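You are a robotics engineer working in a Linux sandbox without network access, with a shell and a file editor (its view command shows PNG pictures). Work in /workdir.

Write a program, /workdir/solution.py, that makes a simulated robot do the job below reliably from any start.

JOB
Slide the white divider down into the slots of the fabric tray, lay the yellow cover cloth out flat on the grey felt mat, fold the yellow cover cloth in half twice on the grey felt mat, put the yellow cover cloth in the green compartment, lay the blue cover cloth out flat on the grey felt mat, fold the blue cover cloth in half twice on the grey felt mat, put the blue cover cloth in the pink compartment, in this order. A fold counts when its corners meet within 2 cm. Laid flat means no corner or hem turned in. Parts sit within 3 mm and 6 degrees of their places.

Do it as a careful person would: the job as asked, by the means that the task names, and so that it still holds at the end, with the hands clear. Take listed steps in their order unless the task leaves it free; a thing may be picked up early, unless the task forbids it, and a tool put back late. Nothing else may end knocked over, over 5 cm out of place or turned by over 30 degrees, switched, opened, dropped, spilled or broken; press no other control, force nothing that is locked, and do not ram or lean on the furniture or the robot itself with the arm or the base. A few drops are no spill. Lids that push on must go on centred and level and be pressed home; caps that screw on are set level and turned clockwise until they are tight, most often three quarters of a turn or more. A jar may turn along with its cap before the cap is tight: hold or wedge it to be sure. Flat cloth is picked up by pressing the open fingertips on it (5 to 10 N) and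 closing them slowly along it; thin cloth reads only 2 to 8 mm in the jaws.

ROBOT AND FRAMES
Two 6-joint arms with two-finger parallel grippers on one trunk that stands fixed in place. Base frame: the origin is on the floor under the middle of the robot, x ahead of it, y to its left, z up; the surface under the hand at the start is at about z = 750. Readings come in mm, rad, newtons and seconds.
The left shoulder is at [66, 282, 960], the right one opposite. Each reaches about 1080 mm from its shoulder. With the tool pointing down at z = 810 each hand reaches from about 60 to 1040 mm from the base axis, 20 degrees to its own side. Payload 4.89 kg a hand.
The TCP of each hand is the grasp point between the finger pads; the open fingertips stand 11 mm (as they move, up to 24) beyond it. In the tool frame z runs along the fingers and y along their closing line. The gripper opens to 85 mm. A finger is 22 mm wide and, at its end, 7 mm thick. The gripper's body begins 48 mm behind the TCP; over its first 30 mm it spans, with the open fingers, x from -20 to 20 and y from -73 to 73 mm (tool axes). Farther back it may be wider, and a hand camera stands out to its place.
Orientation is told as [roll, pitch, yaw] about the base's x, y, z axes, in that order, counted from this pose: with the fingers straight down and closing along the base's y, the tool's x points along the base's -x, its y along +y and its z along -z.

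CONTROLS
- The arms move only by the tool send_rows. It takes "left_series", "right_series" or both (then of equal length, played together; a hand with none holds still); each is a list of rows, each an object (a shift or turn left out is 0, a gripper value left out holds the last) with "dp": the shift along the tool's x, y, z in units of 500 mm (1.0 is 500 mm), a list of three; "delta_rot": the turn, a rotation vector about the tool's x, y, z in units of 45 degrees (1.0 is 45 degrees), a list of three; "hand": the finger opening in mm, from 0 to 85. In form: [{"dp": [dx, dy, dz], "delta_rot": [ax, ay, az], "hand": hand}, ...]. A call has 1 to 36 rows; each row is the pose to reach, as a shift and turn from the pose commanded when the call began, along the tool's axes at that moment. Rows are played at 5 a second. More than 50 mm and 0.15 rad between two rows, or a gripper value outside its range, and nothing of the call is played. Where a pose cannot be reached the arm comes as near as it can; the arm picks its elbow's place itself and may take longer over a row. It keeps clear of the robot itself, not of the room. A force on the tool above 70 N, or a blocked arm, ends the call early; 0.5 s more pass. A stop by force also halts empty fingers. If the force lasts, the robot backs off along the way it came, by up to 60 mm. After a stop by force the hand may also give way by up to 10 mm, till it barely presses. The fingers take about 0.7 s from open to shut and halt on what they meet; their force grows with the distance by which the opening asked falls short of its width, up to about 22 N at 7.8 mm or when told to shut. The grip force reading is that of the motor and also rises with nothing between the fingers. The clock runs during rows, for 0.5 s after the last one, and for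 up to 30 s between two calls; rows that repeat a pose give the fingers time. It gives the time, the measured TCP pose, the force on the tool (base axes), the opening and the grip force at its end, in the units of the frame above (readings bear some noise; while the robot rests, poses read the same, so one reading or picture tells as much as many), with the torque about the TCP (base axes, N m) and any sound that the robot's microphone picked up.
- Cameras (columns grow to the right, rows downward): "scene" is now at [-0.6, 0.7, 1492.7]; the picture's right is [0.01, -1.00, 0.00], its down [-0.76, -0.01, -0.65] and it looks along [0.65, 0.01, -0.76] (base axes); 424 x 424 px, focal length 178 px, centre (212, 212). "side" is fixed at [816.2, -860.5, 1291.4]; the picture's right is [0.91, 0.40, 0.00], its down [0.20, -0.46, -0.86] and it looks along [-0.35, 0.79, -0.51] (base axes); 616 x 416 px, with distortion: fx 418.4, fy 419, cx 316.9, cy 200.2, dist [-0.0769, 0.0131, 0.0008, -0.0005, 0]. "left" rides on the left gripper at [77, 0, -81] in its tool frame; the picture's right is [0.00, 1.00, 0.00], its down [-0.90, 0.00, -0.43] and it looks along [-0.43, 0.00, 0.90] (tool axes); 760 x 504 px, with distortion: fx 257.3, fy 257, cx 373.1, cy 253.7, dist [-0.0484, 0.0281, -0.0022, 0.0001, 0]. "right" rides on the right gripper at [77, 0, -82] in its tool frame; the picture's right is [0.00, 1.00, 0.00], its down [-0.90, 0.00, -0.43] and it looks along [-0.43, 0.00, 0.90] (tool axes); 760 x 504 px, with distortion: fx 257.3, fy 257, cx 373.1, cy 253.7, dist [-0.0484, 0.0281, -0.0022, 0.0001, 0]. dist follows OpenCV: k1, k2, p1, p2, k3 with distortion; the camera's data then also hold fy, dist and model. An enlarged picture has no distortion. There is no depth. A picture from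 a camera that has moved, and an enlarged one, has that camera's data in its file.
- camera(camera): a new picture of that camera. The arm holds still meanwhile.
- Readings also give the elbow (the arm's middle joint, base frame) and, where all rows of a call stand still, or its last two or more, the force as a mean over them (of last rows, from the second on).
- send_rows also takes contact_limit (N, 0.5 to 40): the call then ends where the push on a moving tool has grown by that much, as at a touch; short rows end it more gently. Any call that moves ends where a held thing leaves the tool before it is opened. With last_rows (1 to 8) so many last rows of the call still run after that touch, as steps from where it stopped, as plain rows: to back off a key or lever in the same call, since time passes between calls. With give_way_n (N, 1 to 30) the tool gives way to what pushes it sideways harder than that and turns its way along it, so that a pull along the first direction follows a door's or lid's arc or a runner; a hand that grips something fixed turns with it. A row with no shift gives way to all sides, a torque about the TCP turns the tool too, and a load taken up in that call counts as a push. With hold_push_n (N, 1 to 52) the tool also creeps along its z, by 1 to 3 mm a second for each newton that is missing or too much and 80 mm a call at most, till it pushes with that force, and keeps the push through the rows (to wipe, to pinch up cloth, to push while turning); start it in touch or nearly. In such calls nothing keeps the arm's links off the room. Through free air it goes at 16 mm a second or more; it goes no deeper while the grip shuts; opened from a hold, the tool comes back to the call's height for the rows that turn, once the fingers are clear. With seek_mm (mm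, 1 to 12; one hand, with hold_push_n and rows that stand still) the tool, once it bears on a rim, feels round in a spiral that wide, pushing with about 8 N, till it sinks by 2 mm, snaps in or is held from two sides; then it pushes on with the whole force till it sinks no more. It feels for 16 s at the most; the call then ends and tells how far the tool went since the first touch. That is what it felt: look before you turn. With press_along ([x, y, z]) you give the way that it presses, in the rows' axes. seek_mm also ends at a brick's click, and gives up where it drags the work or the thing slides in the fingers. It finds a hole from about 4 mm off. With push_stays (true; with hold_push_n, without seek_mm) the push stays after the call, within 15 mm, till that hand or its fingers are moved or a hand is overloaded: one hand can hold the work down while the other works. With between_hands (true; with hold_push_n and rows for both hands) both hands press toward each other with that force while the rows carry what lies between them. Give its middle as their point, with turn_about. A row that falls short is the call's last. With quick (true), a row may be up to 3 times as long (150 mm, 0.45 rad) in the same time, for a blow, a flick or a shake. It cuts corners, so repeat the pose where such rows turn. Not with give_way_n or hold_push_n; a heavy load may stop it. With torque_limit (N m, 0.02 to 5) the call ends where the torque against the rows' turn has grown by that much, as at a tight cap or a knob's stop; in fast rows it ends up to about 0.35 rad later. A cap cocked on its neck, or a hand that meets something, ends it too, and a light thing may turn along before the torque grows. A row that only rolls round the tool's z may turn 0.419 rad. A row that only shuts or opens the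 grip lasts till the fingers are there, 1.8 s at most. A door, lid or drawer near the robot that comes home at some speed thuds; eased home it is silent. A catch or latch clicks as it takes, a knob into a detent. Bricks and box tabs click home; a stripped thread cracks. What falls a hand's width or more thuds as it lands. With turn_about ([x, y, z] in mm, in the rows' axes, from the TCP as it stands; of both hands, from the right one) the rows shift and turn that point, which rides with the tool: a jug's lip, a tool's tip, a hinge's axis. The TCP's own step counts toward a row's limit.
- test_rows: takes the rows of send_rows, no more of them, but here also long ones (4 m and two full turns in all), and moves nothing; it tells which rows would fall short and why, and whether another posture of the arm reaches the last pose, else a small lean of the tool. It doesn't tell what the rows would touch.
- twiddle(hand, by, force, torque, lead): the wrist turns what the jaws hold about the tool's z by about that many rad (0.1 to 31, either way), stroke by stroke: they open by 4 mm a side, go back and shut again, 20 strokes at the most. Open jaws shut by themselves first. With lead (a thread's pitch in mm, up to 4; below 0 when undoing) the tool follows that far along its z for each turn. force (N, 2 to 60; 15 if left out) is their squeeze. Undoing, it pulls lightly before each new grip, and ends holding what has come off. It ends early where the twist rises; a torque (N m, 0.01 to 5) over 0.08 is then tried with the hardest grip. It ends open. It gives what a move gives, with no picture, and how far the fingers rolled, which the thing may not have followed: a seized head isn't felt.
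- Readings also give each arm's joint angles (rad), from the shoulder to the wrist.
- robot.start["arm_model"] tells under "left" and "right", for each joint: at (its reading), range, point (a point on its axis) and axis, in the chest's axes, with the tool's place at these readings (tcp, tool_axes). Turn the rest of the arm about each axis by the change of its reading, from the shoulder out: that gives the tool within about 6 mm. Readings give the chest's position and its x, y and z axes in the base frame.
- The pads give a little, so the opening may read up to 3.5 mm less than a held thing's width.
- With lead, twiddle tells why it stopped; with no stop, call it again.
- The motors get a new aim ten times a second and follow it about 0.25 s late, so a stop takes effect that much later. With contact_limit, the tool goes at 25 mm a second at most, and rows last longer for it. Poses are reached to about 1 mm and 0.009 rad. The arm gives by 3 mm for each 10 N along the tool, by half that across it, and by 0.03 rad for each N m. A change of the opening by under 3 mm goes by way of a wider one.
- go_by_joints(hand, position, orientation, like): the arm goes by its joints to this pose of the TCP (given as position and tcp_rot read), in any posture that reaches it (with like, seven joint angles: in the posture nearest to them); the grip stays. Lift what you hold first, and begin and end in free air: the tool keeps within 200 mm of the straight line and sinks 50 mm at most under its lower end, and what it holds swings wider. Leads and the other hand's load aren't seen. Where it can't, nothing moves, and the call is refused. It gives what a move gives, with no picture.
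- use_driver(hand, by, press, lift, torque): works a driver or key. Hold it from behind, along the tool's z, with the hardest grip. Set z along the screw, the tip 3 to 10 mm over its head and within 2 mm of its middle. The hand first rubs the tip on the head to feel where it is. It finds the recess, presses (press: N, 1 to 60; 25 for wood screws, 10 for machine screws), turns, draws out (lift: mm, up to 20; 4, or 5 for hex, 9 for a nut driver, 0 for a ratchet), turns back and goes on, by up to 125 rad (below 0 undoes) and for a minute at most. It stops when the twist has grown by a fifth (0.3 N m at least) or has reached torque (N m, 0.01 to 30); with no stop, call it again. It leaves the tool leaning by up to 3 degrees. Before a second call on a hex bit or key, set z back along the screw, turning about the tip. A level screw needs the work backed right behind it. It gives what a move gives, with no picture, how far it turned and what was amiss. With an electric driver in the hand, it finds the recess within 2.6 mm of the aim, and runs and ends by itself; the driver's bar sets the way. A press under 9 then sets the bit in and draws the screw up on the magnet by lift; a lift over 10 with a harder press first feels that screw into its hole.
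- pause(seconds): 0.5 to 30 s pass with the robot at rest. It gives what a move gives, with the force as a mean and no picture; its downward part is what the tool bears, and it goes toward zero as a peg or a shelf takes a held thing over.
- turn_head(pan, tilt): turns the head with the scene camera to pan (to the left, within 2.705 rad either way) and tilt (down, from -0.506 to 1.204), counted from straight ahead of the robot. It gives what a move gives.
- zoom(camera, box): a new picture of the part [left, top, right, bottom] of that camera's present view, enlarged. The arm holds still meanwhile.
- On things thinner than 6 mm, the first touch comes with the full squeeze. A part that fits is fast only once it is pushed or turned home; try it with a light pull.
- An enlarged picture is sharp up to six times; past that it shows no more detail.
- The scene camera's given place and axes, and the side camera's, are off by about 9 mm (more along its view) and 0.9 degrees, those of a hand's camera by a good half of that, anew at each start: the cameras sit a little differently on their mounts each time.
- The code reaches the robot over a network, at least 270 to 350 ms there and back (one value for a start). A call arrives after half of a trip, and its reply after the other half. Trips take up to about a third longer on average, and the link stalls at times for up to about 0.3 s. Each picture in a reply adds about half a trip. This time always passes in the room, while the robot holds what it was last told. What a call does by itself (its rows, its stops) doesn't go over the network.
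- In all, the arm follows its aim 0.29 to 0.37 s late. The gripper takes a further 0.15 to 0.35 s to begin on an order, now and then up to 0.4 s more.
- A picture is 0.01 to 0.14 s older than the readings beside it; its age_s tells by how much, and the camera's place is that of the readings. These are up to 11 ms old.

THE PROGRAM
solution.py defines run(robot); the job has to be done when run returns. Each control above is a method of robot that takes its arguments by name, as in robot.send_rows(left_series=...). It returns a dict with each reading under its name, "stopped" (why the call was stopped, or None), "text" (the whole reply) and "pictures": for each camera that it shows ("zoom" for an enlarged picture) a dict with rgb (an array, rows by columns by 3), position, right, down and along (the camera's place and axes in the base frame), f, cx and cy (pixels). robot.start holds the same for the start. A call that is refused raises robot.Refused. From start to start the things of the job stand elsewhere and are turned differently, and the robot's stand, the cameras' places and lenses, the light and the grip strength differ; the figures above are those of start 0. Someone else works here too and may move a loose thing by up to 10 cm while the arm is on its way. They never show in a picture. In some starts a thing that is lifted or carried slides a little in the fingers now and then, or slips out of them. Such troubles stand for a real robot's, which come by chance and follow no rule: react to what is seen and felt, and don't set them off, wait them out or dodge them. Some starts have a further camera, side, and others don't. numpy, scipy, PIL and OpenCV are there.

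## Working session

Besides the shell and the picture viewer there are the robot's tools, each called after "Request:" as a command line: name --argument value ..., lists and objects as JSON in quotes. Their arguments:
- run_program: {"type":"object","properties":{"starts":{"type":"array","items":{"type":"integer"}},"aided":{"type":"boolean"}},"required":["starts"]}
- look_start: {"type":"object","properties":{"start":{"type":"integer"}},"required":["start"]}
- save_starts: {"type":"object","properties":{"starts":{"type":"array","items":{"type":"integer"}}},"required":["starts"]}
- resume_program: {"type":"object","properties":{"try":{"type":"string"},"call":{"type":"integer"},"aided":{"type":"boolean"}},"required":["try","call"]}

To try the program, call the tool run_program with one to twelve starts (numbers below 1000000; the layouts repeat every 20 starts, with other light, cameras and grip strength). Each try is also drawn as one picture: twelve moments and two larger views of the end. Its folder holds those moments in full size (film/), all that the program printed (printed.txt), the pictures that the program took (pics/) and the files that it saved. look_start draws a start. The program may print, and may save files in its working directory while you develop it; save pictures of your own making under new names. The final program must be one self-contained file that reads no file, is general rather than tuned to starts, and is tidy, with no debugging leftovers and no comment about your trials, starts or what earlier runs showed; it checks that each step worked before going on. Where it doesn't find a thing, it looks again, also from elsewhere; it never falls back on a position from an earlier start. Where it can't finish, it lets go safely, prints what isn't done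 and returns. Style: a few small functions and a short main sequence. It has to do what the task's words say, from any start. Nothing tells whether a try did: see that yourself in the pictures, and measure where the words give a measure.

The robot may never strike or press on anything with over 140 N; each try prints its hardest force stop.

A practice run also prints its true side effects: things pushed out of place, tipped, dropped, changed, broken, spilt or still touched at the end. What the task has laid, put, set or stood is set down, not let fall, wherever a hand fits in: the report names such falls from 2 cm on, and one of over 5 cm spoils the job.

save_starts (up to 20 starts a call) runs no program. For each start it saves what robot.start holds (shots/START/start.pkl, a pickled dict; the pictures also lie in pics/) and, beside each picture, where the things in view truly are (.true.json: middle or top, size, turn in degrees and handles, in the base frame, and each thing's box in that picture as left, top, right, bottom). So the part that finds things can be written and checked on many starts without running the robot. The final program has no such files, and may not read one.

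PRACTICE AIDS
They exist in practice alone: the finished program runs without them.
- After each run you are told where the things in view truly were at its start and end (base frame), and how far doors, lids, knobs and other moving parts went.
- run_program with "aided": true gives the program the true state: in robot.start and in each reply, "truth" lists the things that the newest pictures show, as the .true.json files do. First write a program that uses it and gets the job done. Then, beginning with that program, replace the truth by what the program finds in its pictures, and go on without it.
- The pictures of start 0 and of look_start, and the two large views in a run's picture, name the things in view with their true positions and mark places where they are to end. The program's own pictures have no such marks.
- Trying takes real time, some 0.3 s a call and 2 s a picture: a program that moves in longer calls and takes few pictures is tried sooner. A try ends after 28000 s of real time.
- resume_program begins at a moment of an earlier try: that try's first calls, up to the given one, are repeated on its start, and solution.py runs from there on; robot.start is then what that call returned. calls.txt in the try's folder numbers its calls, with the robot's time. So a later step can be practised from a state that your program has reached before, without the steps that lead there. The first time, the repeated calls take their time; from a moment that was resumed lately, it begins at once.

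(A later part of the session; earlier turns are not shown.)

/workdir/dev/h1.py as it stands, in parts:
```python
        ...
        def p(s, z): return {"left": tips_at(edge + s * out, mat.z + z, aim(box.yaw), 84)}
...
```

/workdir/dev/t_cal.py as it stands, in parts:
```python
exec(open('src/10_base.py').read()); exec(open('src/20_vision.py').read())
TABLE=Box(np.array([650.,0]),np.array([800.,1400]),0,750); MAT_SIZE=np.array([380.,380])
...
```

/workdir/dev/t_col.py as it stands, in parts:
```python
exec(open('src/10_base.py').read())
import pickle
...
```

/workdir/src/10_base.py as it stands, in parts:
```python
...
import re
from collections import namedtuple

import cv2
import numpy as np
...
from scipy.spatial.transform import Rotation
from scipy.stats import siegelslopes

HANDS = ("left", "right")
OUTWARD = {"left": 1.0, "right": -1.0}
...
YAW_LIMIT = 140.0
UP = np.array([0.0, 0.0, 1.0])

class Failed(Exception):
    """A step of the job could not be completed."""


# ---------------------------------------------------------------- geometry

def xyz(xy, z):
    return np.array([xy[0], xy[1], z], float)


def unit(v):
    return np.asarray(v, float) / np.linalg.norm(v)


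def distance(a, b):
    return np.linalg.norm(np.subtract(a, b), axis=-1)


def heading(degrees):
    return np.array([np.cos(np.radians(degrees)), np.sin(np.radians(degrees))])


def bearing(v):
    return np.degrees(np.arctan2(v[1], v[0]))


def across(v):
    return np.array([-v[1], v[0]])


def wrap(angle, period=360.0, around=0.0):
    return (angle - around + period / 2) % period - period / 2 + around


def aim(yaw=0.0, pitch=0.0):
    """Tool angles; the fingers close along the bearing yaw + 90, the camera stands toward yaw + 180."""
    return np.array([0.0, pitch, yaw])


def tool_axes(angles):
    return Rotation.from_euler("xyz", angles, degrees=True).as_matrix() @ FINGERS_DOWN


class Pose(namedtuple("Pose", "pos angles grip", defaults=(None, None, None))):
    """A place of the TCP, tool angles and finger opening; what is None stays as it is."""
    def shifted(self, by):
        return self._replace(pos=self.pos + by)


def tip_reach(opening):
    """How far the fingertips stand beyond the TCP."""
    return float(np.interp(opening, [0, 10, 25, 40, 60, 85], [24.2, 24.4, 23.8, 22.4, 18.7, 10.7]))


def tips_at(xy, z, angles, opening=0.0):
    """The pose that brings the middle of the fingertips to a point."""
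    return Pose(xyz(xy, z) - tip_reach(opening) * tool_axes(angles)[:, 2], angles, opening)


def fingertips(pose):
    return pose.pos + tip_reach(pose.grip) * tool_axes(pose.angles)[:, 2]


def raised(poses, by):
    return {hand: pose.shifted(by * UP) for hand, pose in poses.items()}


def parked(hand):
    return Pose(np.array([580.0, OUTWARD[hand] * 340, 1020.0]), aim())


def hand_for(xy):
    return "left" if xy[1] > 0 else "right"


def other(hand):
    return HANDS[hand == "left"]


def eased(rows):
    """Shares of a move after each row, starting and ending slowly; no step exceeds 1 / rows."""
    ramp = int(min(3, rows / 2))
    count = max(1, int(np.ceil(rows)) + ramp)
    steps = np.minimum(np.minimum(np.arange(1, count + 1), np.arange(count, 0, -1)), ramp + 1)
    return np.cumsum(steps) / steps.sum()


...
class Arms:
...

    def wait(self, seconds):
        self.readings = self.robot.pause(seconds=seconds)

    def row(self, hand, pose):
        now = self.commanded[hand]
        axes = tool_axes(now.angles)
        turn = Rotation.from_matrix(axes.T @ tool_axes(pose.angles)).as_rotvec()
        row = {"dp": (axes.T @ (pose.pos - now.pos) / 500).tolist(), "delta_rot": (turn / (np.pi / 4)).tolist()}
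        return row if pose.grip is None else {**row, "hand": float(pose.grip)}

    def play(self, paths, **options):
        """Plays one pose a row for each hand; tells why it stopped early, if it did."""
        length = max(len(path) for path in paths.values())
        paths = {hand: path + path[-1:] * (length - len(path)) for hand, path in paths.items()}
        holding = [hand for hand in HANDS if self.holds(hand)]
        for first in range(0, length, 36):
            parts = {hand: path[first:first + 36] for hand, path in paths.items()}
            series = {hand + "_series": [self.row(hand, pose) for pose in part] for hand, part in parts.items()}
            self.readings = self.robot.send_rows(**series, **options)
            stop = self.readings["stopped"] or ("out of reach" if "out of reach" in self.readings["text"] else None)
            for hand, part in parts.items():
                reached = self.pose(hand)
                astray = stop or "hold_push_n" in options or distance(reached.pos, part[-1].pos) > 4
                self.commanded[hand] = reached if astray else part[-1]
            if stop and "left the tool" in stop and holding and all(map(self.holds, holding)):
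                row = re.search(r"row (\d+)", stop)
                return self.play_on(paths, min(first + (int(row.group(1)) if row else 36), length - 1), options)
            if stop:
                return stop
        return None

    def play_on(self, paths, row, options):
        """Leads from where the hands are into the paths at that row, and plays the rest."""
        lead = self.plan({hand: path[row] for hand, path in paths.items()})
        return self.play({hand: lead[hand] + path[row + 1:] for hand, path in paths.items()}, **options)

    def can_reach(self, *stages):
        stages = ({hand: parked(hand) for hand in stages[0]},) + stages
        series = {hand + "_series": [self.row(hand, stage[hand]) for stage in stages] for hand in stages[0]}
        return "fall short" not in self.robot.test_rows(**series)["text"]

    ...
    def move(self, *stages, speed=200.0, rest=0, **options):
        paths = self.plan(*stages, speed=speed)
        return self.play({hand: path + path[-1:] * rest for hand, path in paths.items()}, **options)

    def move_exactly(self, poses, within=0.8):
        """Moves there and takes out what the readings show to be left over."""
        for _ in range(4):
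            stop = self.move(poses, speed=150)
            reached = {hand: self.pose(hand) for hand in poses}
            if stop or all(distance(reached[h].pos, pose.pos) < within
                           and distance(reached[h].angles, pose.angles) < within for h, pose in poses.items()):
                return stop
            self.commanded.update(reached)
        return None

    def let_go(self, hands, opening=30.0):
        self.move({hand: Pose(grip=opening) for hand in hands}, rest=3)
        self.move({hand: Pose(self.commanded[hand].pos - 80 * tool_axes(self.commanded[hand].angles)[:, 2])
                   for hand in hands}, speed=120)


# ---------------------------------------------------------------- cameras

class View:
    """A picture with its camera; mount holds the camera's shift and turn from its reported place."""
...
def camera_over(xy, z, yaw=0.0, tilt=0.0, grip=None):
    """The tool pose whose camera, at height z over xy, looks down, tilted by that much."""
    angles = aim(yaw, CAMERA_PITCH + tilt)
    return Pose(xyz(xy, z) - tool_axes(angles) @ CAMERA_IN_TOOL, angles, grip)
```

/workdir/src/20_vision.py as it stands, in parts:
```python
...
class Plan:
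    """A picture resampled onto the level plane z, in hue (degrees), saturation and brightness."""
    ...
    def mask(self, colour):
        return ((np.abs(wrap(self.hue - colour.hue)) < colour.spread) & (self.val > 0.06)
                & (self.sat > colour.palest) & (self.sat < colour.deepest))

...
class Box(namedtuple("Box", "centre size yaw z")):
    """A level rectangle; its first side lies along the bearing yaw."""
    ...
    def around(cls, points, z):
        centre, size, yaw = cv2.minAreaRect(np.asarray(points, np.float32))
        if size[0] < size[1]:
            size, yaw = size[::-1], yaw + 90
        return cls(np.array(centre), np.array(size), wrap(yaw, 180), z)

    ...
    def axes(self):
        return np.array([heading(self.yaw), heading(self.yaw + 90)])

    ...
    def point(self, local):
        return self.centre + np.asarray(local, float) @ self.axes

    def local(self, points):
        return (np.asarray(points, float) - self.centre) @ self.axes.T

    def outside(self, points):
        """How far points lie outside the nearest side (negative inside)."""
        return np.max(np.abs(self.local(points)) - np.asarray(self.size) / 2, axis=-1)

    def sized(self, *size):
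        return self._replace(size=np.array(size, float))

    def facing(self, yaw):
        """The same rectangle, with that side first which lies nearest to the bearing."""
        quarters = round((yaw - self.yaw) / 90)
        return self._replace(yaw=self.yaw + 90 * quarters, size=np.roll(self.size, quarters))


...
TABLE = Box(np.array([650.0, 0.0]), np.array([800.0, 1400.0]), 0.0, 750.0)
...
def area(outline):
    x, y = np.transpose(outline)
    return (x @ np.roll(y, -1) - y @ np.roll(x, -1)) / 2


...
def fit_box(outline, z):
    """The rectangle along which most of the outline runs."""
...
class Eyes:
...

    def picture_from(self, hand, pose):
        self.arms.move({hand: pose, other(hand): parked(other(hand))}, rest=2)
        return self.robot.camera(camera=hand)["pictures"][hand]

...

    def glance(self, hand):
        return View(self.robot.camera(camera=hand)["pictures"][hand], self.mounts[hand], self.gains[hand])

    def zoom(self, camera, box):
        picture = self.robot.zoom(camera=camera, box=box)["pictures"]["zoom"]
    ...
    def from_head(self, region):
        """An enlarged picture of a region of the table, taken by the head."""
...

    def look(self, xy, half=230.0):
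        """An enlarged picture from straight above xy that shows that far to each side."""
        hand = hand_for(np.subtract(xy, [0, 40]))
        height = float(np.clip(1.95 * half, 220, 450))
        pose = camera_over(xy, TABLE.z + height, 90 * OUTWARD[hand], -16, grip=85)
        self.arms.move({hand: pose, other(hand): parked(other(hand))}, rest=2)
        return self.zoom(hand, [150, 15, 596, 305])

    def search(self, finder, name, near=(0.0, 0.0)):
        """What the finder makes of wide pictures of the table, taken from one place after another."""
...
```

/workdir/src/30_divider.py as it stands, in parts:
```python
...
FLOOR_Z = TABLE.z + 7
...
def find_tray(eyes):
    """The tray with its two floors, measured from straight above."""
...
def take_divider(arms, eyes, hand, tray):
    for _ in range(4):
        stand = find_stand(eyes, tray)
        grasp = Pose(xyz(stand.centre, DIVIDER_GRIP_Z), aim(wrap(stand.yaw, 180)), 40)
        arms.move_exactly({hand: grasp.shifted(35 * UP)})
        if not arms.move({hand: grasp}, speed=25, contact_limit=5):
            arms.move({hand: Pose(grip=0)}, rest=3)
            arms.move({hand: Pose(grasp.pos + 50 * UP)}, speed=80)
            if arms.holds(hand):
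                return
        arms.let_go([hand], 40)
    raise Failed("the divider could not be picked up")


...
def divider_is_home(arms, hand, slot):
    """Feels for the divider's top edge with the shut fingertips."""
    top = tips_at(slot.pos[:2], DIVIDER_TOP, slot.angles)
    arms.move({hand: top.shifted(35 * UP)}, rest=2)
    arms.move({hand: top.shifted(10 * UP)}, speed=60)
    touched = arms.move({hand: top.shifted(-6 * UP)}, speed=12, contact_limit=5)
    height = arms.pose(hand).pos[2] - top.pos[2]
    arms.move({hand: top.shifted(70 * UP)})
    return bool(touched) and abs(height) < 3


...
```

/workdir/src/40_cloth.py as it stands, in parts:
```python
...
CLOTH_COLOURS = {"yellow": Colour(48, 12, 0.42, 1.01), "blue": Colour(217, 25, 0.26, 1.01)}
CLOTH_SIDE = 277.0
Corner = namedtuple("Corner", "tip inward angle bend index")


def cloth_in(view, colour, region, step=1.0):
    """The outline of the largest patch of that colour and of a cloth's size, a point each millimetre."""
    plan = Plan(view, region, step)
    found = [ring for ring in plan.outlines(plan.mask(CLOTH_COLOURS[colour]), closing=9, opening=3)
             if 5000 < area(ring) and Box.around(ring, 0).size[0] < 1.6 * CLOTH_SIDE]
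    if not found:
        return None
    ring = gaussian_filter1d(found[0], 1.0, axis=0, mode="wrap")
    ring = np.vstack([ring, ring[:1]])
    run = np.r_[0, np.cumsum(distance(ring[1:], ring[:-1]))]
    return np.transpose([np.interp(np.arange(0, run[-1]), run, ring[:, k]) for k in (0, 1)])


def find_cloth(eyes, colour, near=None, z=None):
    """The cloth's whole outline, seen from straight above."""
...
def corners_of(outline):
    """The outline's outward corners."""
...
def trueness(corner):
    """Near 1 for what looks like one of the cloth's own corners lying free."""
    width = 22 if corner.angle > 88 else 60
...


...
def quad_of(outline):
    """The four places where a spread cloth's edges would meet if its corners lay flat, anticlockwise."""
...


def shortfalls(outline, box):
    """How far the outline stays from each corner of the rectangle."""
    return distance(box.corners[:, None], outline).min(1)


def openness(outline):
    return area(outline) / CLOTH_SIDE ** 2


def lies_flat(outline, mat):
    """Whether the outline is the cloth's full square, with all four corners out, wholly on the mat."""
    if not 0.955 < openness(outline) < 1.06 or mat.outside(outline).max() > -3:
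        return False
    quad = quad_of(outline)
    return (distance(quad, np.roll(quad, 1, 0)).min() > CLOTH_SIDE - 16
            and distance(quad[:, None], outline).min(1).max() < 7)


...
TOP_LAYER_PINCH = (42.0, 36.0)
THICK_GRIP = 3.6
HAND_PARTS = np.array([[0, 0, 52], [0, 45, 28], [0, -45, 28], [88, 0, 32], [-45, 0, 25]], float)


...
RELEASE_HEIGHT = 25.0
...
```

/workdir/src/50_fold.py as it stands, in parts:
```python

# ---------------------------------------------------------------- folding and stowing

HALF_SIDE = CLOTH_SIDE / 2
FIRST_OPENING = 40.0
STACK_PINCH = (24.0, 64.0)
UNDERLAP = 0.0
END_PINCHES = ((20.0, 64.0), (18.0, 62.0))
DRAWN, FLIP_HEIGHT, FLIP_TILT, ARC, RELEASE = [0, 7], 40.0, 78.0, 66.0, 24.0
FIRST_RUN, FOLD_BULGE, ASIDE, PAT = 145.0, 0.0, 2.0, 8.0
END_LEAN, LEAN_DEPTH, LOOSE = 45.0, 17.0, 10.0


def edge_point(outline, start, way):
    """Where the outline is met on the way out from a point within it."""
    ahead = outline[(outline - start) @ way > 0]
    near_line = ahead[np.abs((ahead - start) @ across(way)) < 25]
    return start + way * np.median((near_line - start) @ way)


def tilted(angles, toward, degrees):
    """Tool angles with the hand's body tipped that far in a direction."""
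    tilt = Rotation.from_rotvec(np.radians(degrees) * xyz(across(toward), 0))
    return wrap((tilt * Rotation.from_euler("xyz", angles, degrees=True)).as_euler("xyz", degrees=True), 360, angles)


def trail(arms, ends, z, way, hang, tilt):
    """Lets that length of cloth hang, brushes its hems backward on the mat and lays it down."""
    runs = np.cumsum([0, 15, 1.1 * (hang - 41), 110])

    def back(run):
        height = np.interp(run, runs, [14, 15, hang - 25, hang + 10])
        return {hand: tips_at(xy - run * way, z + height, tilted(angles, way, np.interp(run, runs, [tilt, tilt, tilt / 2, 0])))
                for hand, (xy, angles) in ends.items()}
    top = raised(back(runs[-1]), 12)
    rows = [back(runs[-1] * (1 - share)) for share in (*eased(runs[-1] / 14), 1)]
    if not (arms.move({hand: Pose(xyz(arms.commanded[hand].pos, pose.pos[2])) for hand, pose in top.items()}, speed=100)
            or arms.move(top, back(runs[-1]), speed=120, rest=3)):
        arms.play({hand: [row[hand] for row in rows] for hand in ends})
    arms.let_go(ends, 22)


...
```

View /workdir/dev/m.png

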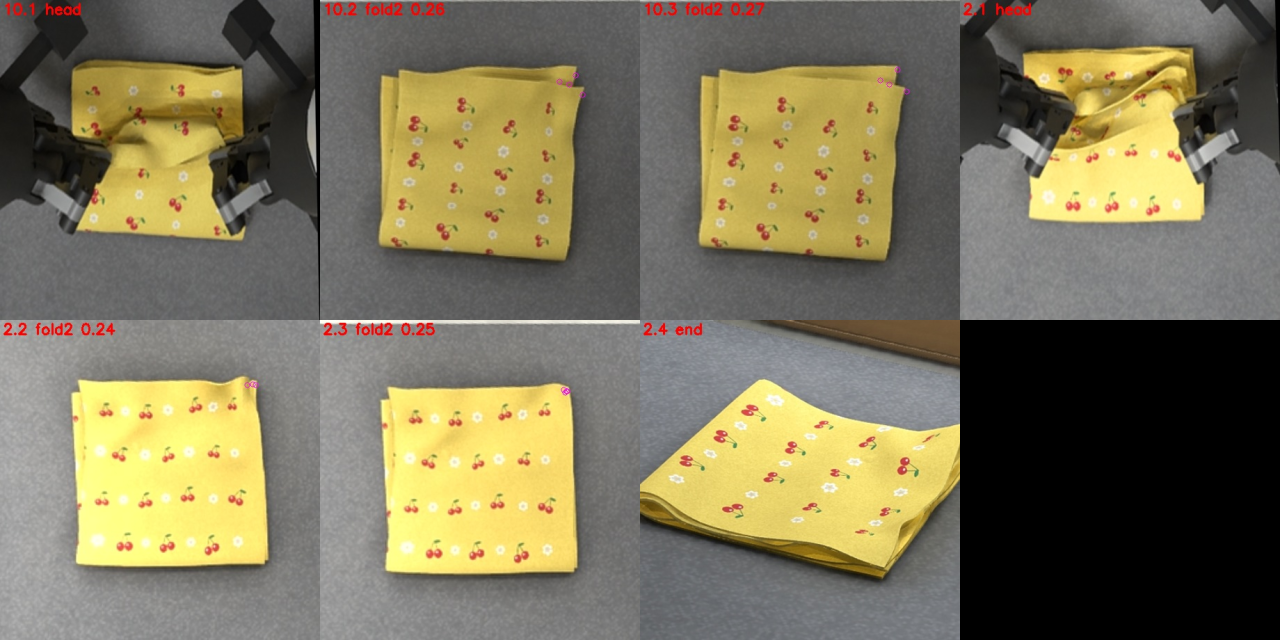

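```bash
cd /workdir; cp -r src old/src_2235; python3 - <<'E'
s=open('src/10_base.py').read()
s=s.replace("from scipy.stats import siegelslopes\n","")
s=s.replace('''class Failed(Exception):
    """A step of the job could not be completed."""
''','''class Failed(Exception):
    """A step of the job could not be completed."""


class Mishap(Exception):
    """A move was blocked or a grip did not hold; what was being done has to be begun again."""
''')
a=s.index("    def wait(self"); b=s.index("    def row(self")
s=s[:a]+s[b:]
a=s.index("    def play(self"); b=s.index("    def play_on(self")
s=s[:a]+'''    def send(self, paths, options):
        """One call of rows; gives the reason if it ended early or far from its goal."""
        series = {hand + "_series": [self.row(hand, pose) for pose in path] for hand, path in paths.items()}
        try:
            self.readings = self.robot.send_rows(**series, **options)
        except self.robot.Refused as refusal:
            raise Mishap(str(refusal)) from refusal
        stop = self.readings["stopped"]
        for hand, path in paths.items():
            reached = self.pose(hand)
            gap = distance(reached.pos, path[-1].pos)
            if gap > 15 and "out of reach" in self.readings["text"]:
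                stop = stop or "a pose was out of reach"
            self.commanded[hand] = reached if stop or gap > 4 or "hold_push_n" in options else path[-1]
        return stop

    def play(self, paths, **options):
        """Plays one pose a row for each hand; tells if what the fingers felt ended it early."""
        length = max(len(path) for path in paths.values())
        paths = {hand: path + path[-1:] * (length - len(path)) for hand, path in paths.items()}
        carrying = [hand for hand, path in paths.items() if self.holds(hand) and not any(pose.grip for pose in path)]
        for first in range(0, length, 36):
            stop = self.send({hand: path[first:first + 36] for hand, path in paths.items()}, options)
            if not all(map(self.holds, carrying)):
                raise Mishap("a grip was lost")
            if stop and "left the tool" in stop and "hold_push_n" not in options:
                row = re.search(r"row (\\d+)", stop)
                return self.play_on(paths, min(first + (int(row.group(1)) if row else 36), length - 1), options)
            if stop and ("left the tool" in stop or "contact_limit" in options):
                return True
            if stop:
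                raise Mishap(stop)
        return False

'''+s[b:]
a=s.index("    def move_exactly(self"); b=s.index("# ---------------------------------------------------------------- cameras") if "-- cameras" in s else len(s)
s=s[:a]+'''    def move_exactly(self, poses, within=0.8):
        """Moves there and takes out what the readings show to be left over."""
        for _ in range(4):
            self.move(poses, speed=150)
            reached = {hand: self.pose(hand) for hand in poses}
            if all(distance(reached[hand].pos, pose.pos) < within
                   and distance(reached[hand].angles, pose.angles) < within for hand, pose in poses.items()):
                return
            self.commanded.update(reached)

    def let_go(self, hands, opening=30.0, rise=80.0):
        """Opens the fingers and draws them back and up."""
        self.move({hand: Pose(grip=opening) for hand in hands}, rest=3)
        clear = {hand: Pose(self.commanded[hand].pos - 30 * tool_axes(self.commanded[hand].angles)[:, 2])
                 for hand in hands}
        self.move(clear, raised(clear, rise - 30), speed=120)

    def park(self):
        self.move({hand: parked(hand) for hand in HANDS})
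'''+("\n\n"+s[b:] if b<len(s) else "")
open('src/10_base.py','w').write(s)

s=open('src/20_vision.py').read()
s=s.replace('''    def glance(self, hand):
        return View(self.robot.camera(camera=hand)["pictures"][hand], self.mounts[hand], self.gains[hand])

''','')
s=s.replace('''    def picture_from(self, hand, pose):
        self.arms.move({hand: pose, other(hand): parked(other(hand))}, rest=2)
''','''    def bring(self, hand, pose):
        """Takes a hand's camera to a pose, by way of the parking places if the straight way is barred."""
        for _ in range(2):
            try:
                self.arms.move({hand: pose, other(hand): parked(other(hand))}, rest=2)
                return
            except Mishap:
                self.arms.park()

    def picture_from(self, hand, pose):
        self.bring(hand, pose)
''')
s=s.replace('''        pose = camera_over(xy, TABLE.z + height, 90 * OUTWARD[hand], -16, grip=85)
        self.arms.move({hand: pose, other(hand): parked(other(hand))}, rest=2)
''','''        self.bring(hand, camera_over(xy, TABLE.z + height, 90 * OUTWARD[hand], -16, grip=85))
''')
open('src/20_vision.py','w').write(s)

s=open('src/30_divider.py').read()
s=s.replace('''        if not arms.move({hand: grasp}, speed=25, contact_limit=5):
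            arms.move({hand: Pose(grip=0)}, rest=3)
            arms.move({hand: Pose(grasp.pos + 50 * UP)}, speed=80)
            if arms.holds(hand):
                return
''','''        with suppress(Mishap):
            if not arms.move({hand: grasp}, speed=25, contact_limit=5):
                arms.move({hand: Pose(grip=0)}, rest=3)
                arms.move({hand: Pose(grasp.pos + 50 * UP)}, speed=80)
                if arms.holds(hand):
                    return
''')
s=s.replace("return bool(touched) and","return touched and")
open('src/30_divider.py','w').write(s)
s=open('src/10_base.py').read()
s=s.replace("from collections import namedtuple\n","from collections import namedtuple\nfrom contextlib import suppress\n")
open('src/10_base.py','w').write(s)

s=open('src/40_cloth.py').read()
s=s.replace("if 5000 < area(ring)","if 9000 < area(ring)")
a=s.index("def shortfalls("); b=s.index("def openness(")
s=s[:a]+'''def shortfalls(outline, corners):
    """How far the outline stays from each of these corners."""
    return distance(corners[:, None], outline).min(1)


'''+s[b:]
a=s.index("    return (distance(quad, np.roll(quad, 1, 0)).min() > CLOTH_SIDE - 16")
s=s[:a]+'''    return distance(quad, np.roll(quad, 1, 0)).min() > CLOTH_SIDE - 14 and shortfalls(outline, quad).max() < TUCKED


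# ---------------------------------------------------------------- pinching

CORNER_PINCHES = ((16.0, 60.0), (21.0, 62.0), (26.0, 60.0))
TOP_LAYER_PINCH = (42.0, 36.0)
THICK_GRIP = 3.6
HAND_PARTS = np.array([[0, 0, 52], [0, 45, 28], [0, -45, 28], [88, 0, 32], [-45, 0, 25]], float)


def level_of(xy, mat, tray):
    """The height of a cloth that lies at this place."""
    return FLOOR_Z + 12 if tray.box.outside(xy) < 0 else mat.z + 2 if mat.outside(xy) < 0 else TABLE.z + 1


def footprint(pose):
    """The corners of the patch that the open fingertips cover."""
    return Box(pose.pos[:2], np.array([22, pose.grip + 14]), pose.angles[2], 0).corners


def clear_of_walls(pose, tray):
    return (tray.box.outside(footprint(pose)).min() > 12
            or any(floor.outside(footprint(pose)).max() < -10 for floor in tray.floors.values()))


def hands_clear(poses):
    """Whether two upright hands in these poses, with their cameras, keep apart."""
    left, right = (pose.pos[:2] + HAND_PARTS[:, :2] @ tool_axes(pose.angles)[:2, :2].T for pose in poses.values())
    return (distance(left[:, None], right) - HAND_PARTS[:, 2:] - HAND_PARTS[:, 2]).min() > 10


def corner_pose(corner, mat, tray, near_yaw, pinch_size):
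    """Open fingers to both sides of the corner, set deeper if the mat's edge would lie between them."""
    depth, opening = pinch_size
    angles = aim(wrap(bearing(corner.inward), 180, near_yaw))
    poses = [tips_at(xy, level_of(xy, mat, tray) + 2, angles, width)
             for deeper, width in ((0, opening), (6, 0.75 * opening), (14, 0.7 * opening), (22, 0.7 * opening))
             for xy in [corner.tip + (depth + deeper) * corner.inward]]
    return next((pose for pose in poses if abs(np.sign(mat.outside(footprint(pose))).sum()) == 4), poses[0])


def gather(arms, poses, final=0.0):
    """Presses the open fingertips on the cloth at these poses and shuts them slowly."""
    arms.move(raised(poses, 80))
    arms.move_exactly(raised(poses, 25), 1.5)
    arms.move(poses, speed=100)
    down = -tool_axes(next(iter(poses.values())).angles)[2]
    for _ in range(3):
        widest = max(arms.opening(hand) for hand in poses)
        shares = [1, 1, 1, *np.arange(widest - 10, 19, -10) / widest, 0, 0]
        rows = {hand: [arms.commanded[hand]._replace(grip=np.clip(share * arms.opening(hand), final, 85))
                       for share in shares] for hand in poses}
        if not arms.play(rows, hold_push_n=7.5, press_along=down.tolist()):
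            return


def pinch(arms, poses, lift=45.0):
    """Pinches the cloth up at these poses and lifts it a little."""
    gather(arms, poses)
    arms.move({hand: pose.shifted(lift * UP)._replace(grip=0) for hand, pose in poses.items()}, speed=100, rest=2)
    if not all(map(arms.holds, poses)):
        raise Mishap("a pinch did not take")


def draw_out(arms, mat, hand, turn=0.0):
    """Lets the cloth hang from one hand and trails it across the mat; gives the place where it was let go."""
    way = unit([1.0, -OUTWARD[hand]])
    now = arms.commanded[hand]
    angles = aim(np.clip(now.angles[2] + turn, -YAW_LIMIT, YAW_LIMIT))
    end = tips_at(mat.centre + 170 * way, mat.z + RELEASE_HEIGHT, angles)
    top = end.shifted(xyz(-385 * way, 365))
    arms.move({hand: Pose(xyz(now.pos + 0.2 * (top.pos - now.pos), max(now.pos[2], mat.z + 220)))},
              {hand: top, other(hand): parked(other(hand))}, rest=4)
    arms.move({hand: end}, speed=120, rest=1)
    arms.let_go([hand])
    return end.pos[:2]


def set_down(arms, mat):
    """Lays down whatever cloth the hands still hold and takes them clear."""
    holding = [hand for hand in HANDS if arms.holds(hand)]
    height = max((arms.pose(hand).pos[2] - tip_reach(0) - mat.z for hand in holding), default=0)
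    kept = holding[:1] if height > 70 else []
    if 25 < height <= 70:
        arms.move(raised({hand: arms.commanded[hand] for hand in holding}, 25 - height), speed=100)
    arms.let_go([hand for hand in HANDS if hand not in kept])
    for hand in kept:
        arms.move({other(hand): parked(other(hand))})
        draw_out(arms, mat, hand)
    arms.park()


# ---------------------------------------------------------------- laying a cloth flat

def draw(arms, mat, tray, corners, pinch_size):
    """Draws the cloth out by the first corner within reach; gives the place of a doubtful grip."""
    for corner in corners:
        for hand in (hand_for(corner.tip), other(hand_for(corner.tip))):
            turn = wrap(-45 * OUTWARD[hand] - bearing(-corner.inward))
            start = {hand: corner_pose(corner, mat, tray, np.clip(-turn / 2, -45, 45), pinch_size)}
            if clear_of_walls(start[hand], tray) and arms.can_reach(raised(start, 100), start):
                arms.move({other(hand): parked(other(hand))})
                pinch(arms, start)
                doubtful = arms.opening(hand) > THICK_GRIP or pinch_size == TOP_LAYER_PINCH
                return [draw_out(arms, mat, hand, turn)][:doubtful]
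    raise Failed("no corner of the cloth is within reach")


def abreast(mat, x, gap, height, angles):
    return {hand: tips_at((x, mat.centre[1] + OUTWARD[hand] * gap / 2), mat.z + height, angles[hand]) for hand in HANDS}


def swing(starts, ends, steps=4):
    """Stages on which the hands rise and circle each other at a steady distance."""
    (middle, line), (goal, _) = (((poses["left"].pos + poses["right"].pos) / 2, poses["left"].pos - poses["right"].pos)
                                 for poses in (starts, ends))
    turn, gap = wrap(90 - bearing(line)), np.linalg.norm(line[:2]) - 8
    return [{hand: Pose(xyz(middle[:2] + t * (goal - middle)[:2]
                            + OUTWARD[hand] * gap / 2 * heading(bearing(line) + t * turn),
                            middle[2] + np.sqrt(t) * (goal - middle)[2]), starts[hand].angles + aim(t * turn), 0)
             for hand in HANDS} for t in np.linspace(0, 1, steps + 1)[1:]]


def plan_spread(arms, mat, tray, pair, middle, pinch_size):
    """How both hands can take a pair of corners: their poses, the way up, the way to trail; or None."""
    pair = sorted(pair, key=lambda corner: -corner.tip[1])
    for left, right in (pair, pair[::-1]):
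        line = left.tip - right.tip
        turn, way = wrap(90 - bearing(line)), np.sign(across(line) @ (middle - left.tip))
        starts = {hand: corner_pose(corner, mat, tray, -turn / 2, pinch_size)
                  for hand, corner in zip(HANDS, (left, right))}
        tops = abreast(mat, mat.centre[0] - 180 * way, 0, 296, {hand: aim() for hand in HANDS})
        rise = swing(starts, tops, 2 if abs(turn) < 25 else 4)
        if (abs(turn) < 100 and hands_clear(starts) and all(clear_of_walls(pose, tray) for pose in starts.values())
                and arms.can_reach(raised(starts, 80), starts, *rise)):
            return starts, rise, way
    return None


def stretch(arms):
    """Parts the hands until the cloth between them is nearly taut; gives their distance."""
    start = dict(arms.commanded)
    steps = np.arange(2.5, max(340 - distance(start["left"].pos, start["right"].pos), 10) / 2, 2.5)
    arms.play({hand: [start[hand].shifted([0, OUTWARD[hand] * step, 0]) for step in steps] for hand in HANDS},
              contact_limit=1.5)
    return distance(arms.commanded["left"].pos, arms.commanded["right"].pos)


def spread(arms, mat, starts, rise, way):
    """Lifts the cloth by two corners, pulls it taut and trails it onto the mat; gives doubtful places."""
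    pinch(arms, starts)
    thick = [hand for hand in HANDS if arms.opening(hand) > THICK_GRIP]
    arms.move(*rise, rest=3)
    gap = stretch(arms)
    ends = abreast(mat, mat.centre[0] + way * (CLOTH_SIDE / 2 - 10), gap - 6, RELEASE_HEIGHT,
                   {hand: pose.angles for hand, pose in rise[-1].items()})
    arms.move(ends, speed=110, rest=1)
    arms.let_go(HANDS)
    return [ends[hand].pos[:2] for hand in (thick if 235 < gap < 295 else HANDS)]


def pair_merit(outline, a, b):
    """How much two corners look like the ends of one of the cloth's edges."""
    span = distance(a.tip, b.tip)
    along = min((a.index - b.index) % len(outline), (b.index - a.index) % len(outline))
    if not 170 < span < 1.1 * CLOTH_SIDE:
        return -np.inf
    return (min(span / CLOTH_SIDE, 1) + 0.5 * np.exp(-((along - CLOTH_SIDE) / 30) ** 2)
            + 0.2 * abs(a.tip[1] - b.tip[1]) / span)


def unfold(arms, mat, tray, outline, doubts, chance, pinch_size, afresh):
    """Spreads the cloth by two corners if it can, else draws it out by one; gives the doubtful places."""
    corners, middle = corners_of(outline), outline.mean(0)
    worth = {corner.index: trueness(corner) + 0.1 * chance.random()
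             - 0.7 * any(distance(corner.tip, place) < 50 for place in doubts) for corner in corners}
    pairs = sorted(((pair_merit(outline, a, b) + worth[a.index] + worth[b.index], (a, b))
                    for a, b in itertools.combinations(corners, 2)), key=lambda entry: -entry[0])
    if not afresh and mat.outside(middle) < 0 and openness(outline) > 0.3:
        for merit, pair in pairs:
            plan = merit > 1.7 and plan_spread(arms, mat, tray, pair, middle, pinch_size)
            if plan:
                return spread(arms, mat, *plan)
    anywhere = [Corner(middle - pinch_size[0] * heading(yaw), heading(yaw), 180, 0, 0) for yaw in (0, 90)]
    return draw(arms, mat, tray, sorted(corners, key=lambda corner: -worth[corner.index]) + anywhere, pinch_size)


def squared(quad, mat):
    """The corners of the fully spread cloth, on the mat, that lie nearest to these."""
    spokes = (quad - quad.mean(0)) @ [1, 1j]
    yaw = np.degrees(np.angle(spokes @ (-1j) ** np.arange(4)))
    corners = mat.local(quad.mean(0) + (CLOTH_SIDE + 3) / np.sqrt(2) * heading(yaw + 90 * np.arange(4)).T)
    room = mat.size / 2 - 12
    return mat.point(corners - np.maximum(corners.max(0) - room, 0) - np.minimum(corners.min(0) + room, 0))


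def rub(arms, starts, ends):
    """Presses the shut fingertips on the cloth and drags it from the starts to the ends."""
    length = max(distance(starts[hand].pos, ends[hand].pos) for hand in starts)
    arms.play({hand: [pose.shifted(share * (ends[hand].pos - pose.pos)) for share in (0, 0, 0, *eased(length / 7), 1)]
               for hand, pose in starts.items()}, hold_push_n=3.5)


def smooth(arms, mat, outline, untuck):
    """Strokes the corners outward, two at a time; tips that are tucked under are first dragged inward."""
    quad = quad_of(outline)
    goals, short = squared(quad, mat), np.minimum(shortfalls(outline, quad), 35)
    ways = np.array([unit(quad.mean(0) - corner) for corner in quad])
    drags = np.where((short > TUCKED - 1) & untuck | ALWAYS_UNTUCK, 14 + 1.2 * np.maximum(short, 8), 0)
    depths = np.where(drags > 0, 23 + np.maximum(short, 8), 42)
    for pair in np.argsort(quad[:, 0]).reshape(2, 2):
        index = dict(zip(HANDS, pair[np.argsort(-quad[pair, 1])]))

        def tips(corners, depth, height, hands=HANDS):
            places = corners + np.reshape(depth, (-1, 1)) * ways
            return {hand: tips_at(places[i], mat.z + height, aim(wrap(bearing(ways[i]), 180)))
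                    for hand, i in index.items() if hand in hands}

        arms.move(tips(quad, depths, 60))
        tucked = [hand for hand, i in index.items() if drags[i]]
        if tucked:
            arms.move(tips(quad, depths, 4, tucked), speed=80)
            rub(arms, tips(quad, depths, 4, tucked), tips(quad, depths + drags, 4, tucked))
        arms.move(tips(quad, depths + drags, 10), tips(quad, 11 + drags, 4), speed=70)
        rub(arms, tips(quad, 11 + drags, 4), tips(goals, 11, 4))
        arms.move(raised(arms.commanded, 55))


ALWAYS_UNTUCK = False


def worth_smoothing(outline, mat, before):
    """Whether strokes may flatten the cloth, given how open it was before each of the last ones."""
    share = openness(outline)
    if share < 0.8 or mat.outside(outline).max() > 8 or len(before) > 3:
        return False
    tucked = shortfalls(outline, quad_of(outline)).max() > TUCKED - 1
    return not before or share > 0.88 and (tucked or share > before[-1] + 0.02)


def lay_flat(arms, eyes, tray, colour, near=None, folded=False):
    """Works on the cloth until it is seen to lie flat on the mat; gives its outline."""
    mat, chance = eyes.mat, np.random.default_rng(0)
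    doubts, history, smoothed, misses = [], [], [], 0
    for _ in range(60):
        outline = find_cloth(eyes, colour, near)
        share, near = openness(outline), outline.mean(0)
        if lies_flat(outline, mat):
            return outline
        try:
            if worth_smoothing(outline, mat, smoothed):
                smoothed.append(share)
                smooth(arms, mat, outline, untuck=len(smoothed) > 1)
                continue
            history.append(share)
            afresh = share < 0.9 and len(history) > 3 and max(history[-3:]) < max(history[:-3]) + 0.1
            top_only = folded or afresh and share < 0.6 and chance.random() < 0.5
            history, smoothed = [] if afresh else history, []
            doubts = unfold(arms, mat, tray, outline, doubts, chance,
                            TOP_LAYER_PINCH if top_only else CORNER_PINCHES[misses % 3], afresh or folded)
            near, folded, misses = mat.centre, False, max(misses - 1, 0)
        except Mishap:
            set_down(arms, mat)
            misses += 1
    raise Failed(f"the {colour} cloth could not be laid flat")
'''
s=s.replace("CLOTH_SIDE = 277.0\n","CLOTH_SIDE = 277.0\nTUCKED = 7.0\n").replace("THICK_GRIP = 3.6\n","THICK_GRIP = 3.6\nRELEASE_HEIGHT = 25.0\n")
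open('src/40_cloth.py','w').write(s)

open('src/50_fold.py','w').write('''

# ---------------------------------------------------------------- folding and stowing

HALF_SIDE = CLOTH_SIDE / 2
MIDDLE_OPENING = 40.0
STACK_PINCH = (24.0, 64.0)
END_LEAN = 45.0
FLIP_TILT = 78.0
FLIP_HEIGHT = 40.0
ASIDE, FOLD_BULGE = -3.0, 0.0


def edge_point(outline, start, way):
    """Where the outline is met on the way out from a point within it."""
    ahead = outline[(outline - start) @ way > 0]
    near_line = ahead[np.abs((ahead - start) @ across(way)) < 25]
    return start + way * np.median((near_line - start) @ way)


def is_rectangle(outline, size, mat):
    """Whether the outline is a rectangle of about that size on the mat, with no layer far astray."""
    excess = np.sort(Box.around(outline, mat.z).size) - np.sort(size)
    return (excess.min() > -12 and excess.max() < 16 and mat.outside(outline).max() < 0
            and shortfalls(outline, fit_box(outline, mat.z).corners).max() < 13)


def drape(arms, mat, starts):
    """Lifts the cloth by its middle line, brushes the hanging hems backward on the mat and lays it down."""
    pinch(arms, starts)
    span, way = starts["left"].pos - starts["right"].pos, heading(-90)
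    hang = HALF_SIDE - MIDDLE_OPENING / 2 - 3
    runs, heights = np.cumsum([0, 15, 1.1 * (hang - 41), 110]), mat.z + np.array([14, 15, hang - 25, hang + 10])

    def back(run):
        return {hand: tips_at(mat.centre + (95 - run) * way + [OUTWARD[hand] * (np.linalg.norm(span) - 2) / 2, 0],
                              np.interp(run, runs, heights), aim()) for hand in HANDS}

    top = raised(back(runs[-1]), 12)
    arms.move({hand: Pose(xyz(arms.commanded[hand].pos, pose.pos[2])) for hand, pose in top.items()}, speed=100)
    arms.move(top, back(runs[-1]), speed=120, rest=3)
    arms.follow([back(runs[-1] * (1 - share)) for share in eased(runs[-1] / 14)])
    arms.let_go(HANDS, 22)


def fold_once(arms, eyes, colour, outline):
    """Halves the cloth along a line that runs away from the robot; its open edge comes to the left."""
    mat, quad = eyes.mat, quad_of(outline)
    near, *_, far = sorted((quad + np.roll(quad, 1, 0)) / 2, key=lambda middle: middle[0])
    line = unit(far - near)
    drape(arms, mat, {hand: tips_at(edge_point(outline, (near + far) / 2, side * line) - 13 * side * line,
                                    mat.z + 4, aim(bearing(line)), MIDDLE_OPENING) for hand, side in OUTWARD.items()})
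    outline = find_cloth(eyes, colour, mat.centre)
    if not is_rectangle(outline, (CLOTH_SIDE, HALF_SIDE), mat):
        raise Mishap("the first fold came out askew")
    return outline


def leaning(tip, outward, depth, z, opening, lean=END_LEAN):
    """The hand leaning outward over a corner, with the lowest edge of its fingertips at that depth and height."""
    back, up = 11 * heading(lean)
    return tips_at(tip - (depth + back) * outward, z + up, aim(bearing(outward), lean), opening)


def take_end(arms, mat, box):
    """Pinches the two far corners of the halved cloth so that the hands lean outward."""
    (loose, outward), (spine, spine_outward) = (
        (box.point(box.size / 2 * [1, side] + [0, drawn]), unit([1, side] @ box.axes)) for side, drawn in ((1, 0), (-1, 7)))
    right = leaning(spine, spine_outward, 18, mat.z + 5, 62)
    left = leaning(loose, outward, 9, mat.z + 5, 64, lean=0)
    arms.move({"left": left.shifted(80 * UP), "right": right.shifted([0, -90, 100])})
    gather(arms, {"left": left}, final=10)
    arms.follow([{"left": leaning(loose, outward, 9 + 8 * t, mat.z + 1.5, 10, t * END_LEAN)} for t in eased(6)])
    arms.move({"left": Pose(grip=0)}, rest=3)
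    arms.move({"left": arms.commanded["left"].shifted(6 * UP)})
    pinch(arms, {"right": right}, lift=6)
    if not arms.holds("left"):
        raise Mishap("a pinch did not take")


def tilted(angles, toward, degrees):
    """Tool angles with the hand's body tipped that far in a direction."""
    tilt = Rotation.from_rotvec(np.radians(degrees) * xyz(across(toward), 0))
    return wrap((tilt * Rotation.from_euler("xyz", angles, degrees=True)).as_euler("xyz", degrees=True), 360, angles)


def lower_lengths(eyes, colour, box):
    """How long the lower half is from its near end to the fold, on each hand's side, as the head sees it."""
    region = box.sized(*box.size + 110)._replace(z=box.z + 4)
    plan = Plan(eyes.from_head(region), region, step=0.7)
    cloth = binary_opening(plan.mask(CLOTH_COLOURS[colour]), iterations=3)
    x, y = np.moveaxis(box.local(plan.grid), -1, 0)
    lanes = cloth.any(0) & (np.abs(y[0]) < 45)
    if lanes.mean() < 0.15:
        raise Mishap("the fold is hidden")
    lengths = (np.where(cloth, x, -np.inf).max(0) - np.where(cloth, x, np.inf).min(0))[lanes]
    middle, skew = least_squares(lambda p: p[0] + p[1] * y[0, lanes] / 45 - lengths, [np.median(lengths), 0],
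                                 loss="cauchy", f_scale=1.5).x
    return {hand: middle + side * np.clip(skew, -9, 9) for hand, side in OUTWARD.items()}


def turn_over(arms, eyes, colour, box):
    """Carries the held end over, tipping the hands with it, and draws it on until the fold lies half way."""
    holds = {hand: arms.commanded[hand]._replace(grip=0) for hand in HANDS}

    def stage(runs, height=FLIP_HEIGHT, share=1.0):
        return {hand: tips_at(fingertips(pose)[:2] + [-runs[hand], ASIDE] @ box.axes * share, box.z + height,
                              tilted(pose.angles, -box.axes[0], share * FLIP_TILT)) for hand, pose in holds.items()}

    runs = dict.fromkeys(HANDS, 145.0)
    arms.follow([stage(runs, np.interp(t, [0, 0.45, 0.7, 1], [16, 66, 66, FLIP_HEIGHT]), t) for t in eased(14)])
    for _ in range(5):
        excess = np.array([*lower_lengths(eyes, colour, box).values()]) - box.size[0] / 2 - FOLD_BULGE
        if excess.max() < 2 or excess.sum() < 0:
            break
        runs = {hand: min(runs[hand] + np.clip(0.75 * (excess.mean() + more), 0, 50), CLOTH_SIDE - 20)
                for hand, more in zip(HANDS, excess)}
        arms.move(stage(runs), speed=60, rest=1)
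    before_release(arms)
    arms.let_go(HANDS, 24, rise=30)
    arms.move({hand: Pose(pose.pos + [50, 60 * OUTWARD[hand], 90], holds[hand].angles)
               for hand, pose in arms.commanded.items()})


def before_release(arms):
    pass


def loose_corner(outline, mat):
    """Where the four corners of the twice folded cloth lie, and the way from there to its middle."""
    box = fit_box(outline, mat.z).facing(0)
    return box.point(box.size / 2 * [-1, 1]), unit([1, -1] @ box.axes)


def pat(arms, mat, tip, inward):
    """Presses the loose corners down on each other."""
    over, above, on = ({"left": tips_at(tip + depth * inward, mat.z + height, aim(bearing(inward)))}
                       for depth, height in ((30, 70), (28, 32), (14, 12)))
    arms.move({**over, "right": parked("right")})
    arms.move(above, on, speed=80)
    arms.follow([on] * 7, hold_push_n=8)
    arms.move(over)


def fold_again(arms, eyes, colour, outline):
    """Halves the halved cloth crosswise by turning its far end over onto its near end."""
    mat = eyes.mat
    for _ in range(3):
        box = fit_box(outline, mat.z).facing(0)
        try:
            take_end(arms, mat, box)
            break
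        except Mishap:
            set_down(arms, mat)
            outline = find_cloth(eyes, colour, mat.centre)
    else:
        raise Mishap("the end of the halved cloth could not be taken")
    turn_over(arms, eyes, colour, box)
    pat(arms, mat, *loose_corner(find_cloth(eyes, colour, mat.centre), mat))
    outline = find_cloth(eyes, colour, mat.centre)
    if not is_rectangle(outline, (HALF_SIDE, HALF_SIDE), mat):
        raise Mishap("the second fold came out askew")
    return outline


def lies_in(eyes, colour, floor):
    outline = find_cloth(eyes, colour, floor.centre, FLOOR_Z + 10)
    return floor.outside(outline).max() < 12 and area(outline) > 0.7 * HALF_SIDE ** 2


def stow(arms, eyes, colour, outline, floor):
    """Takes the folded cloth by its four loose corners and lays it into the compartment along a diagonal."""
    mat, hand = eyes.mat, hand_for(floor.centre)
    (tip, inward), (depth, opening) = loose_corner(outline, mat), STACK_PINCH
    start = tips_at(tip + depth * inward, mat.z + 9, aim(bearing(inward)), opening)
    arms.move({hand: start.shifted(80 * UP), other(hand): parked(other(hand))})
    pinch(arms, {hand: start}, lift=30)
    way = heading(wrap(floor.yaw + 45, 90, bearing(-inward)))
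    hang = np.sqrt(2) * HALF_SIDE - depth

    def over(run, height):
        return {hand: tips_at(floor.centre + run * way, FLOOR_Z + height, aim(bearing(-way)))}

    clear = {hand: start.shifted(xyz(130 * inward, 250))._replace(grip=0)}
    arms.move(raised(clear, -80), clear, over(-100, 250), speed=120, rest=3)
    arms.move(over(-100, hang + 8), speed=100, rest=1)
    arms.follow([over(176 * t - 100, 14 + (hang - 6) * (1 - t) * (1 + 0.4 * t)) for t in eased(16)])
    arms.let_go([hand], 24)
    if not lies_in(eyes, colour, floor):
        raise Mishap("the cloth does not lie in its compartment")


def put_away(arms, eyes, colour, compartment):
    """Flattens, folds and stows one cloth, beginning again wherever a step has not worked."""
    tray = find_tray(eyes)
    for attempt in range(6):
        outline = lay_flat(arms, eyes, tray, colour, eyes.mat.centre if attempt else None, folded=attempt > 0)
        try:
            outline = fold_once(arms, eyes, colour, outline)
            outline = fold_again(arms, eyes, colour, outline)
            tray = find_tray(eyes, tray)
            stow(arms, eyes, colour, outline, tray.floors[compartment])
            return
        except Mishap:
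            set_down(arms, eyes.mat)
    raise Failed(f"the {colour} cloth could not be folded and stowed")
''')
s=open('src/10_base.py').read()
s=s.replace('''    def move_exactly(self''','''    def follow(self, rows, **options):
        """Plays rows that each give the moving hands their poses, and dwells on the last."""
        return self.play({hand: [row[hand] for row in rows + rows[-1:]] for hand in rows[0]}, **options)

    def move_exactly(self''')
open('src/10_base.py','w').write(s)
E
sed -n '/def tray_in/,/def stand_in/p' src/30_divider.py
```

```text
def tray_in(view, region=TABLE, step=2.0, tolerance=0.25):
    plan = Plan(view, region._replace(z=FLOOR_Z), step)
    floors = {name: best_box(plan, [plan.mask(colour)], FLOOR_SIZE, 5, tolerance)
              for name, colour in FLOOR_COLOURS.items()}
    if None in floors.values():
        return None
    green, pink = floors["green"].centre, floors["pink"].centre
    return Tray(Box((green + pink) / 2, np.array(TRAY_SIZE), bearing(green - pink), FLOOR_Z), floors)


def find_tray(eyes):
    """The tray with its two floors, measured from straight above."""
    tray = None
    for half in (140, 140, 170, 200):
        centre = (tray or eyes.search(tray_in, "tray")).box.centre
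        tray = tray_in(eyes.look(centre, half), square(centre, 480, FLOOR_Z), 0.7, 0.05)
        if tray and distance(tray.box.centre, centre) < 25:
            return tray
    raise Failed("the tray could not be measured")


def stand_in(view, tray, region=TABLE, step=2.0):
```

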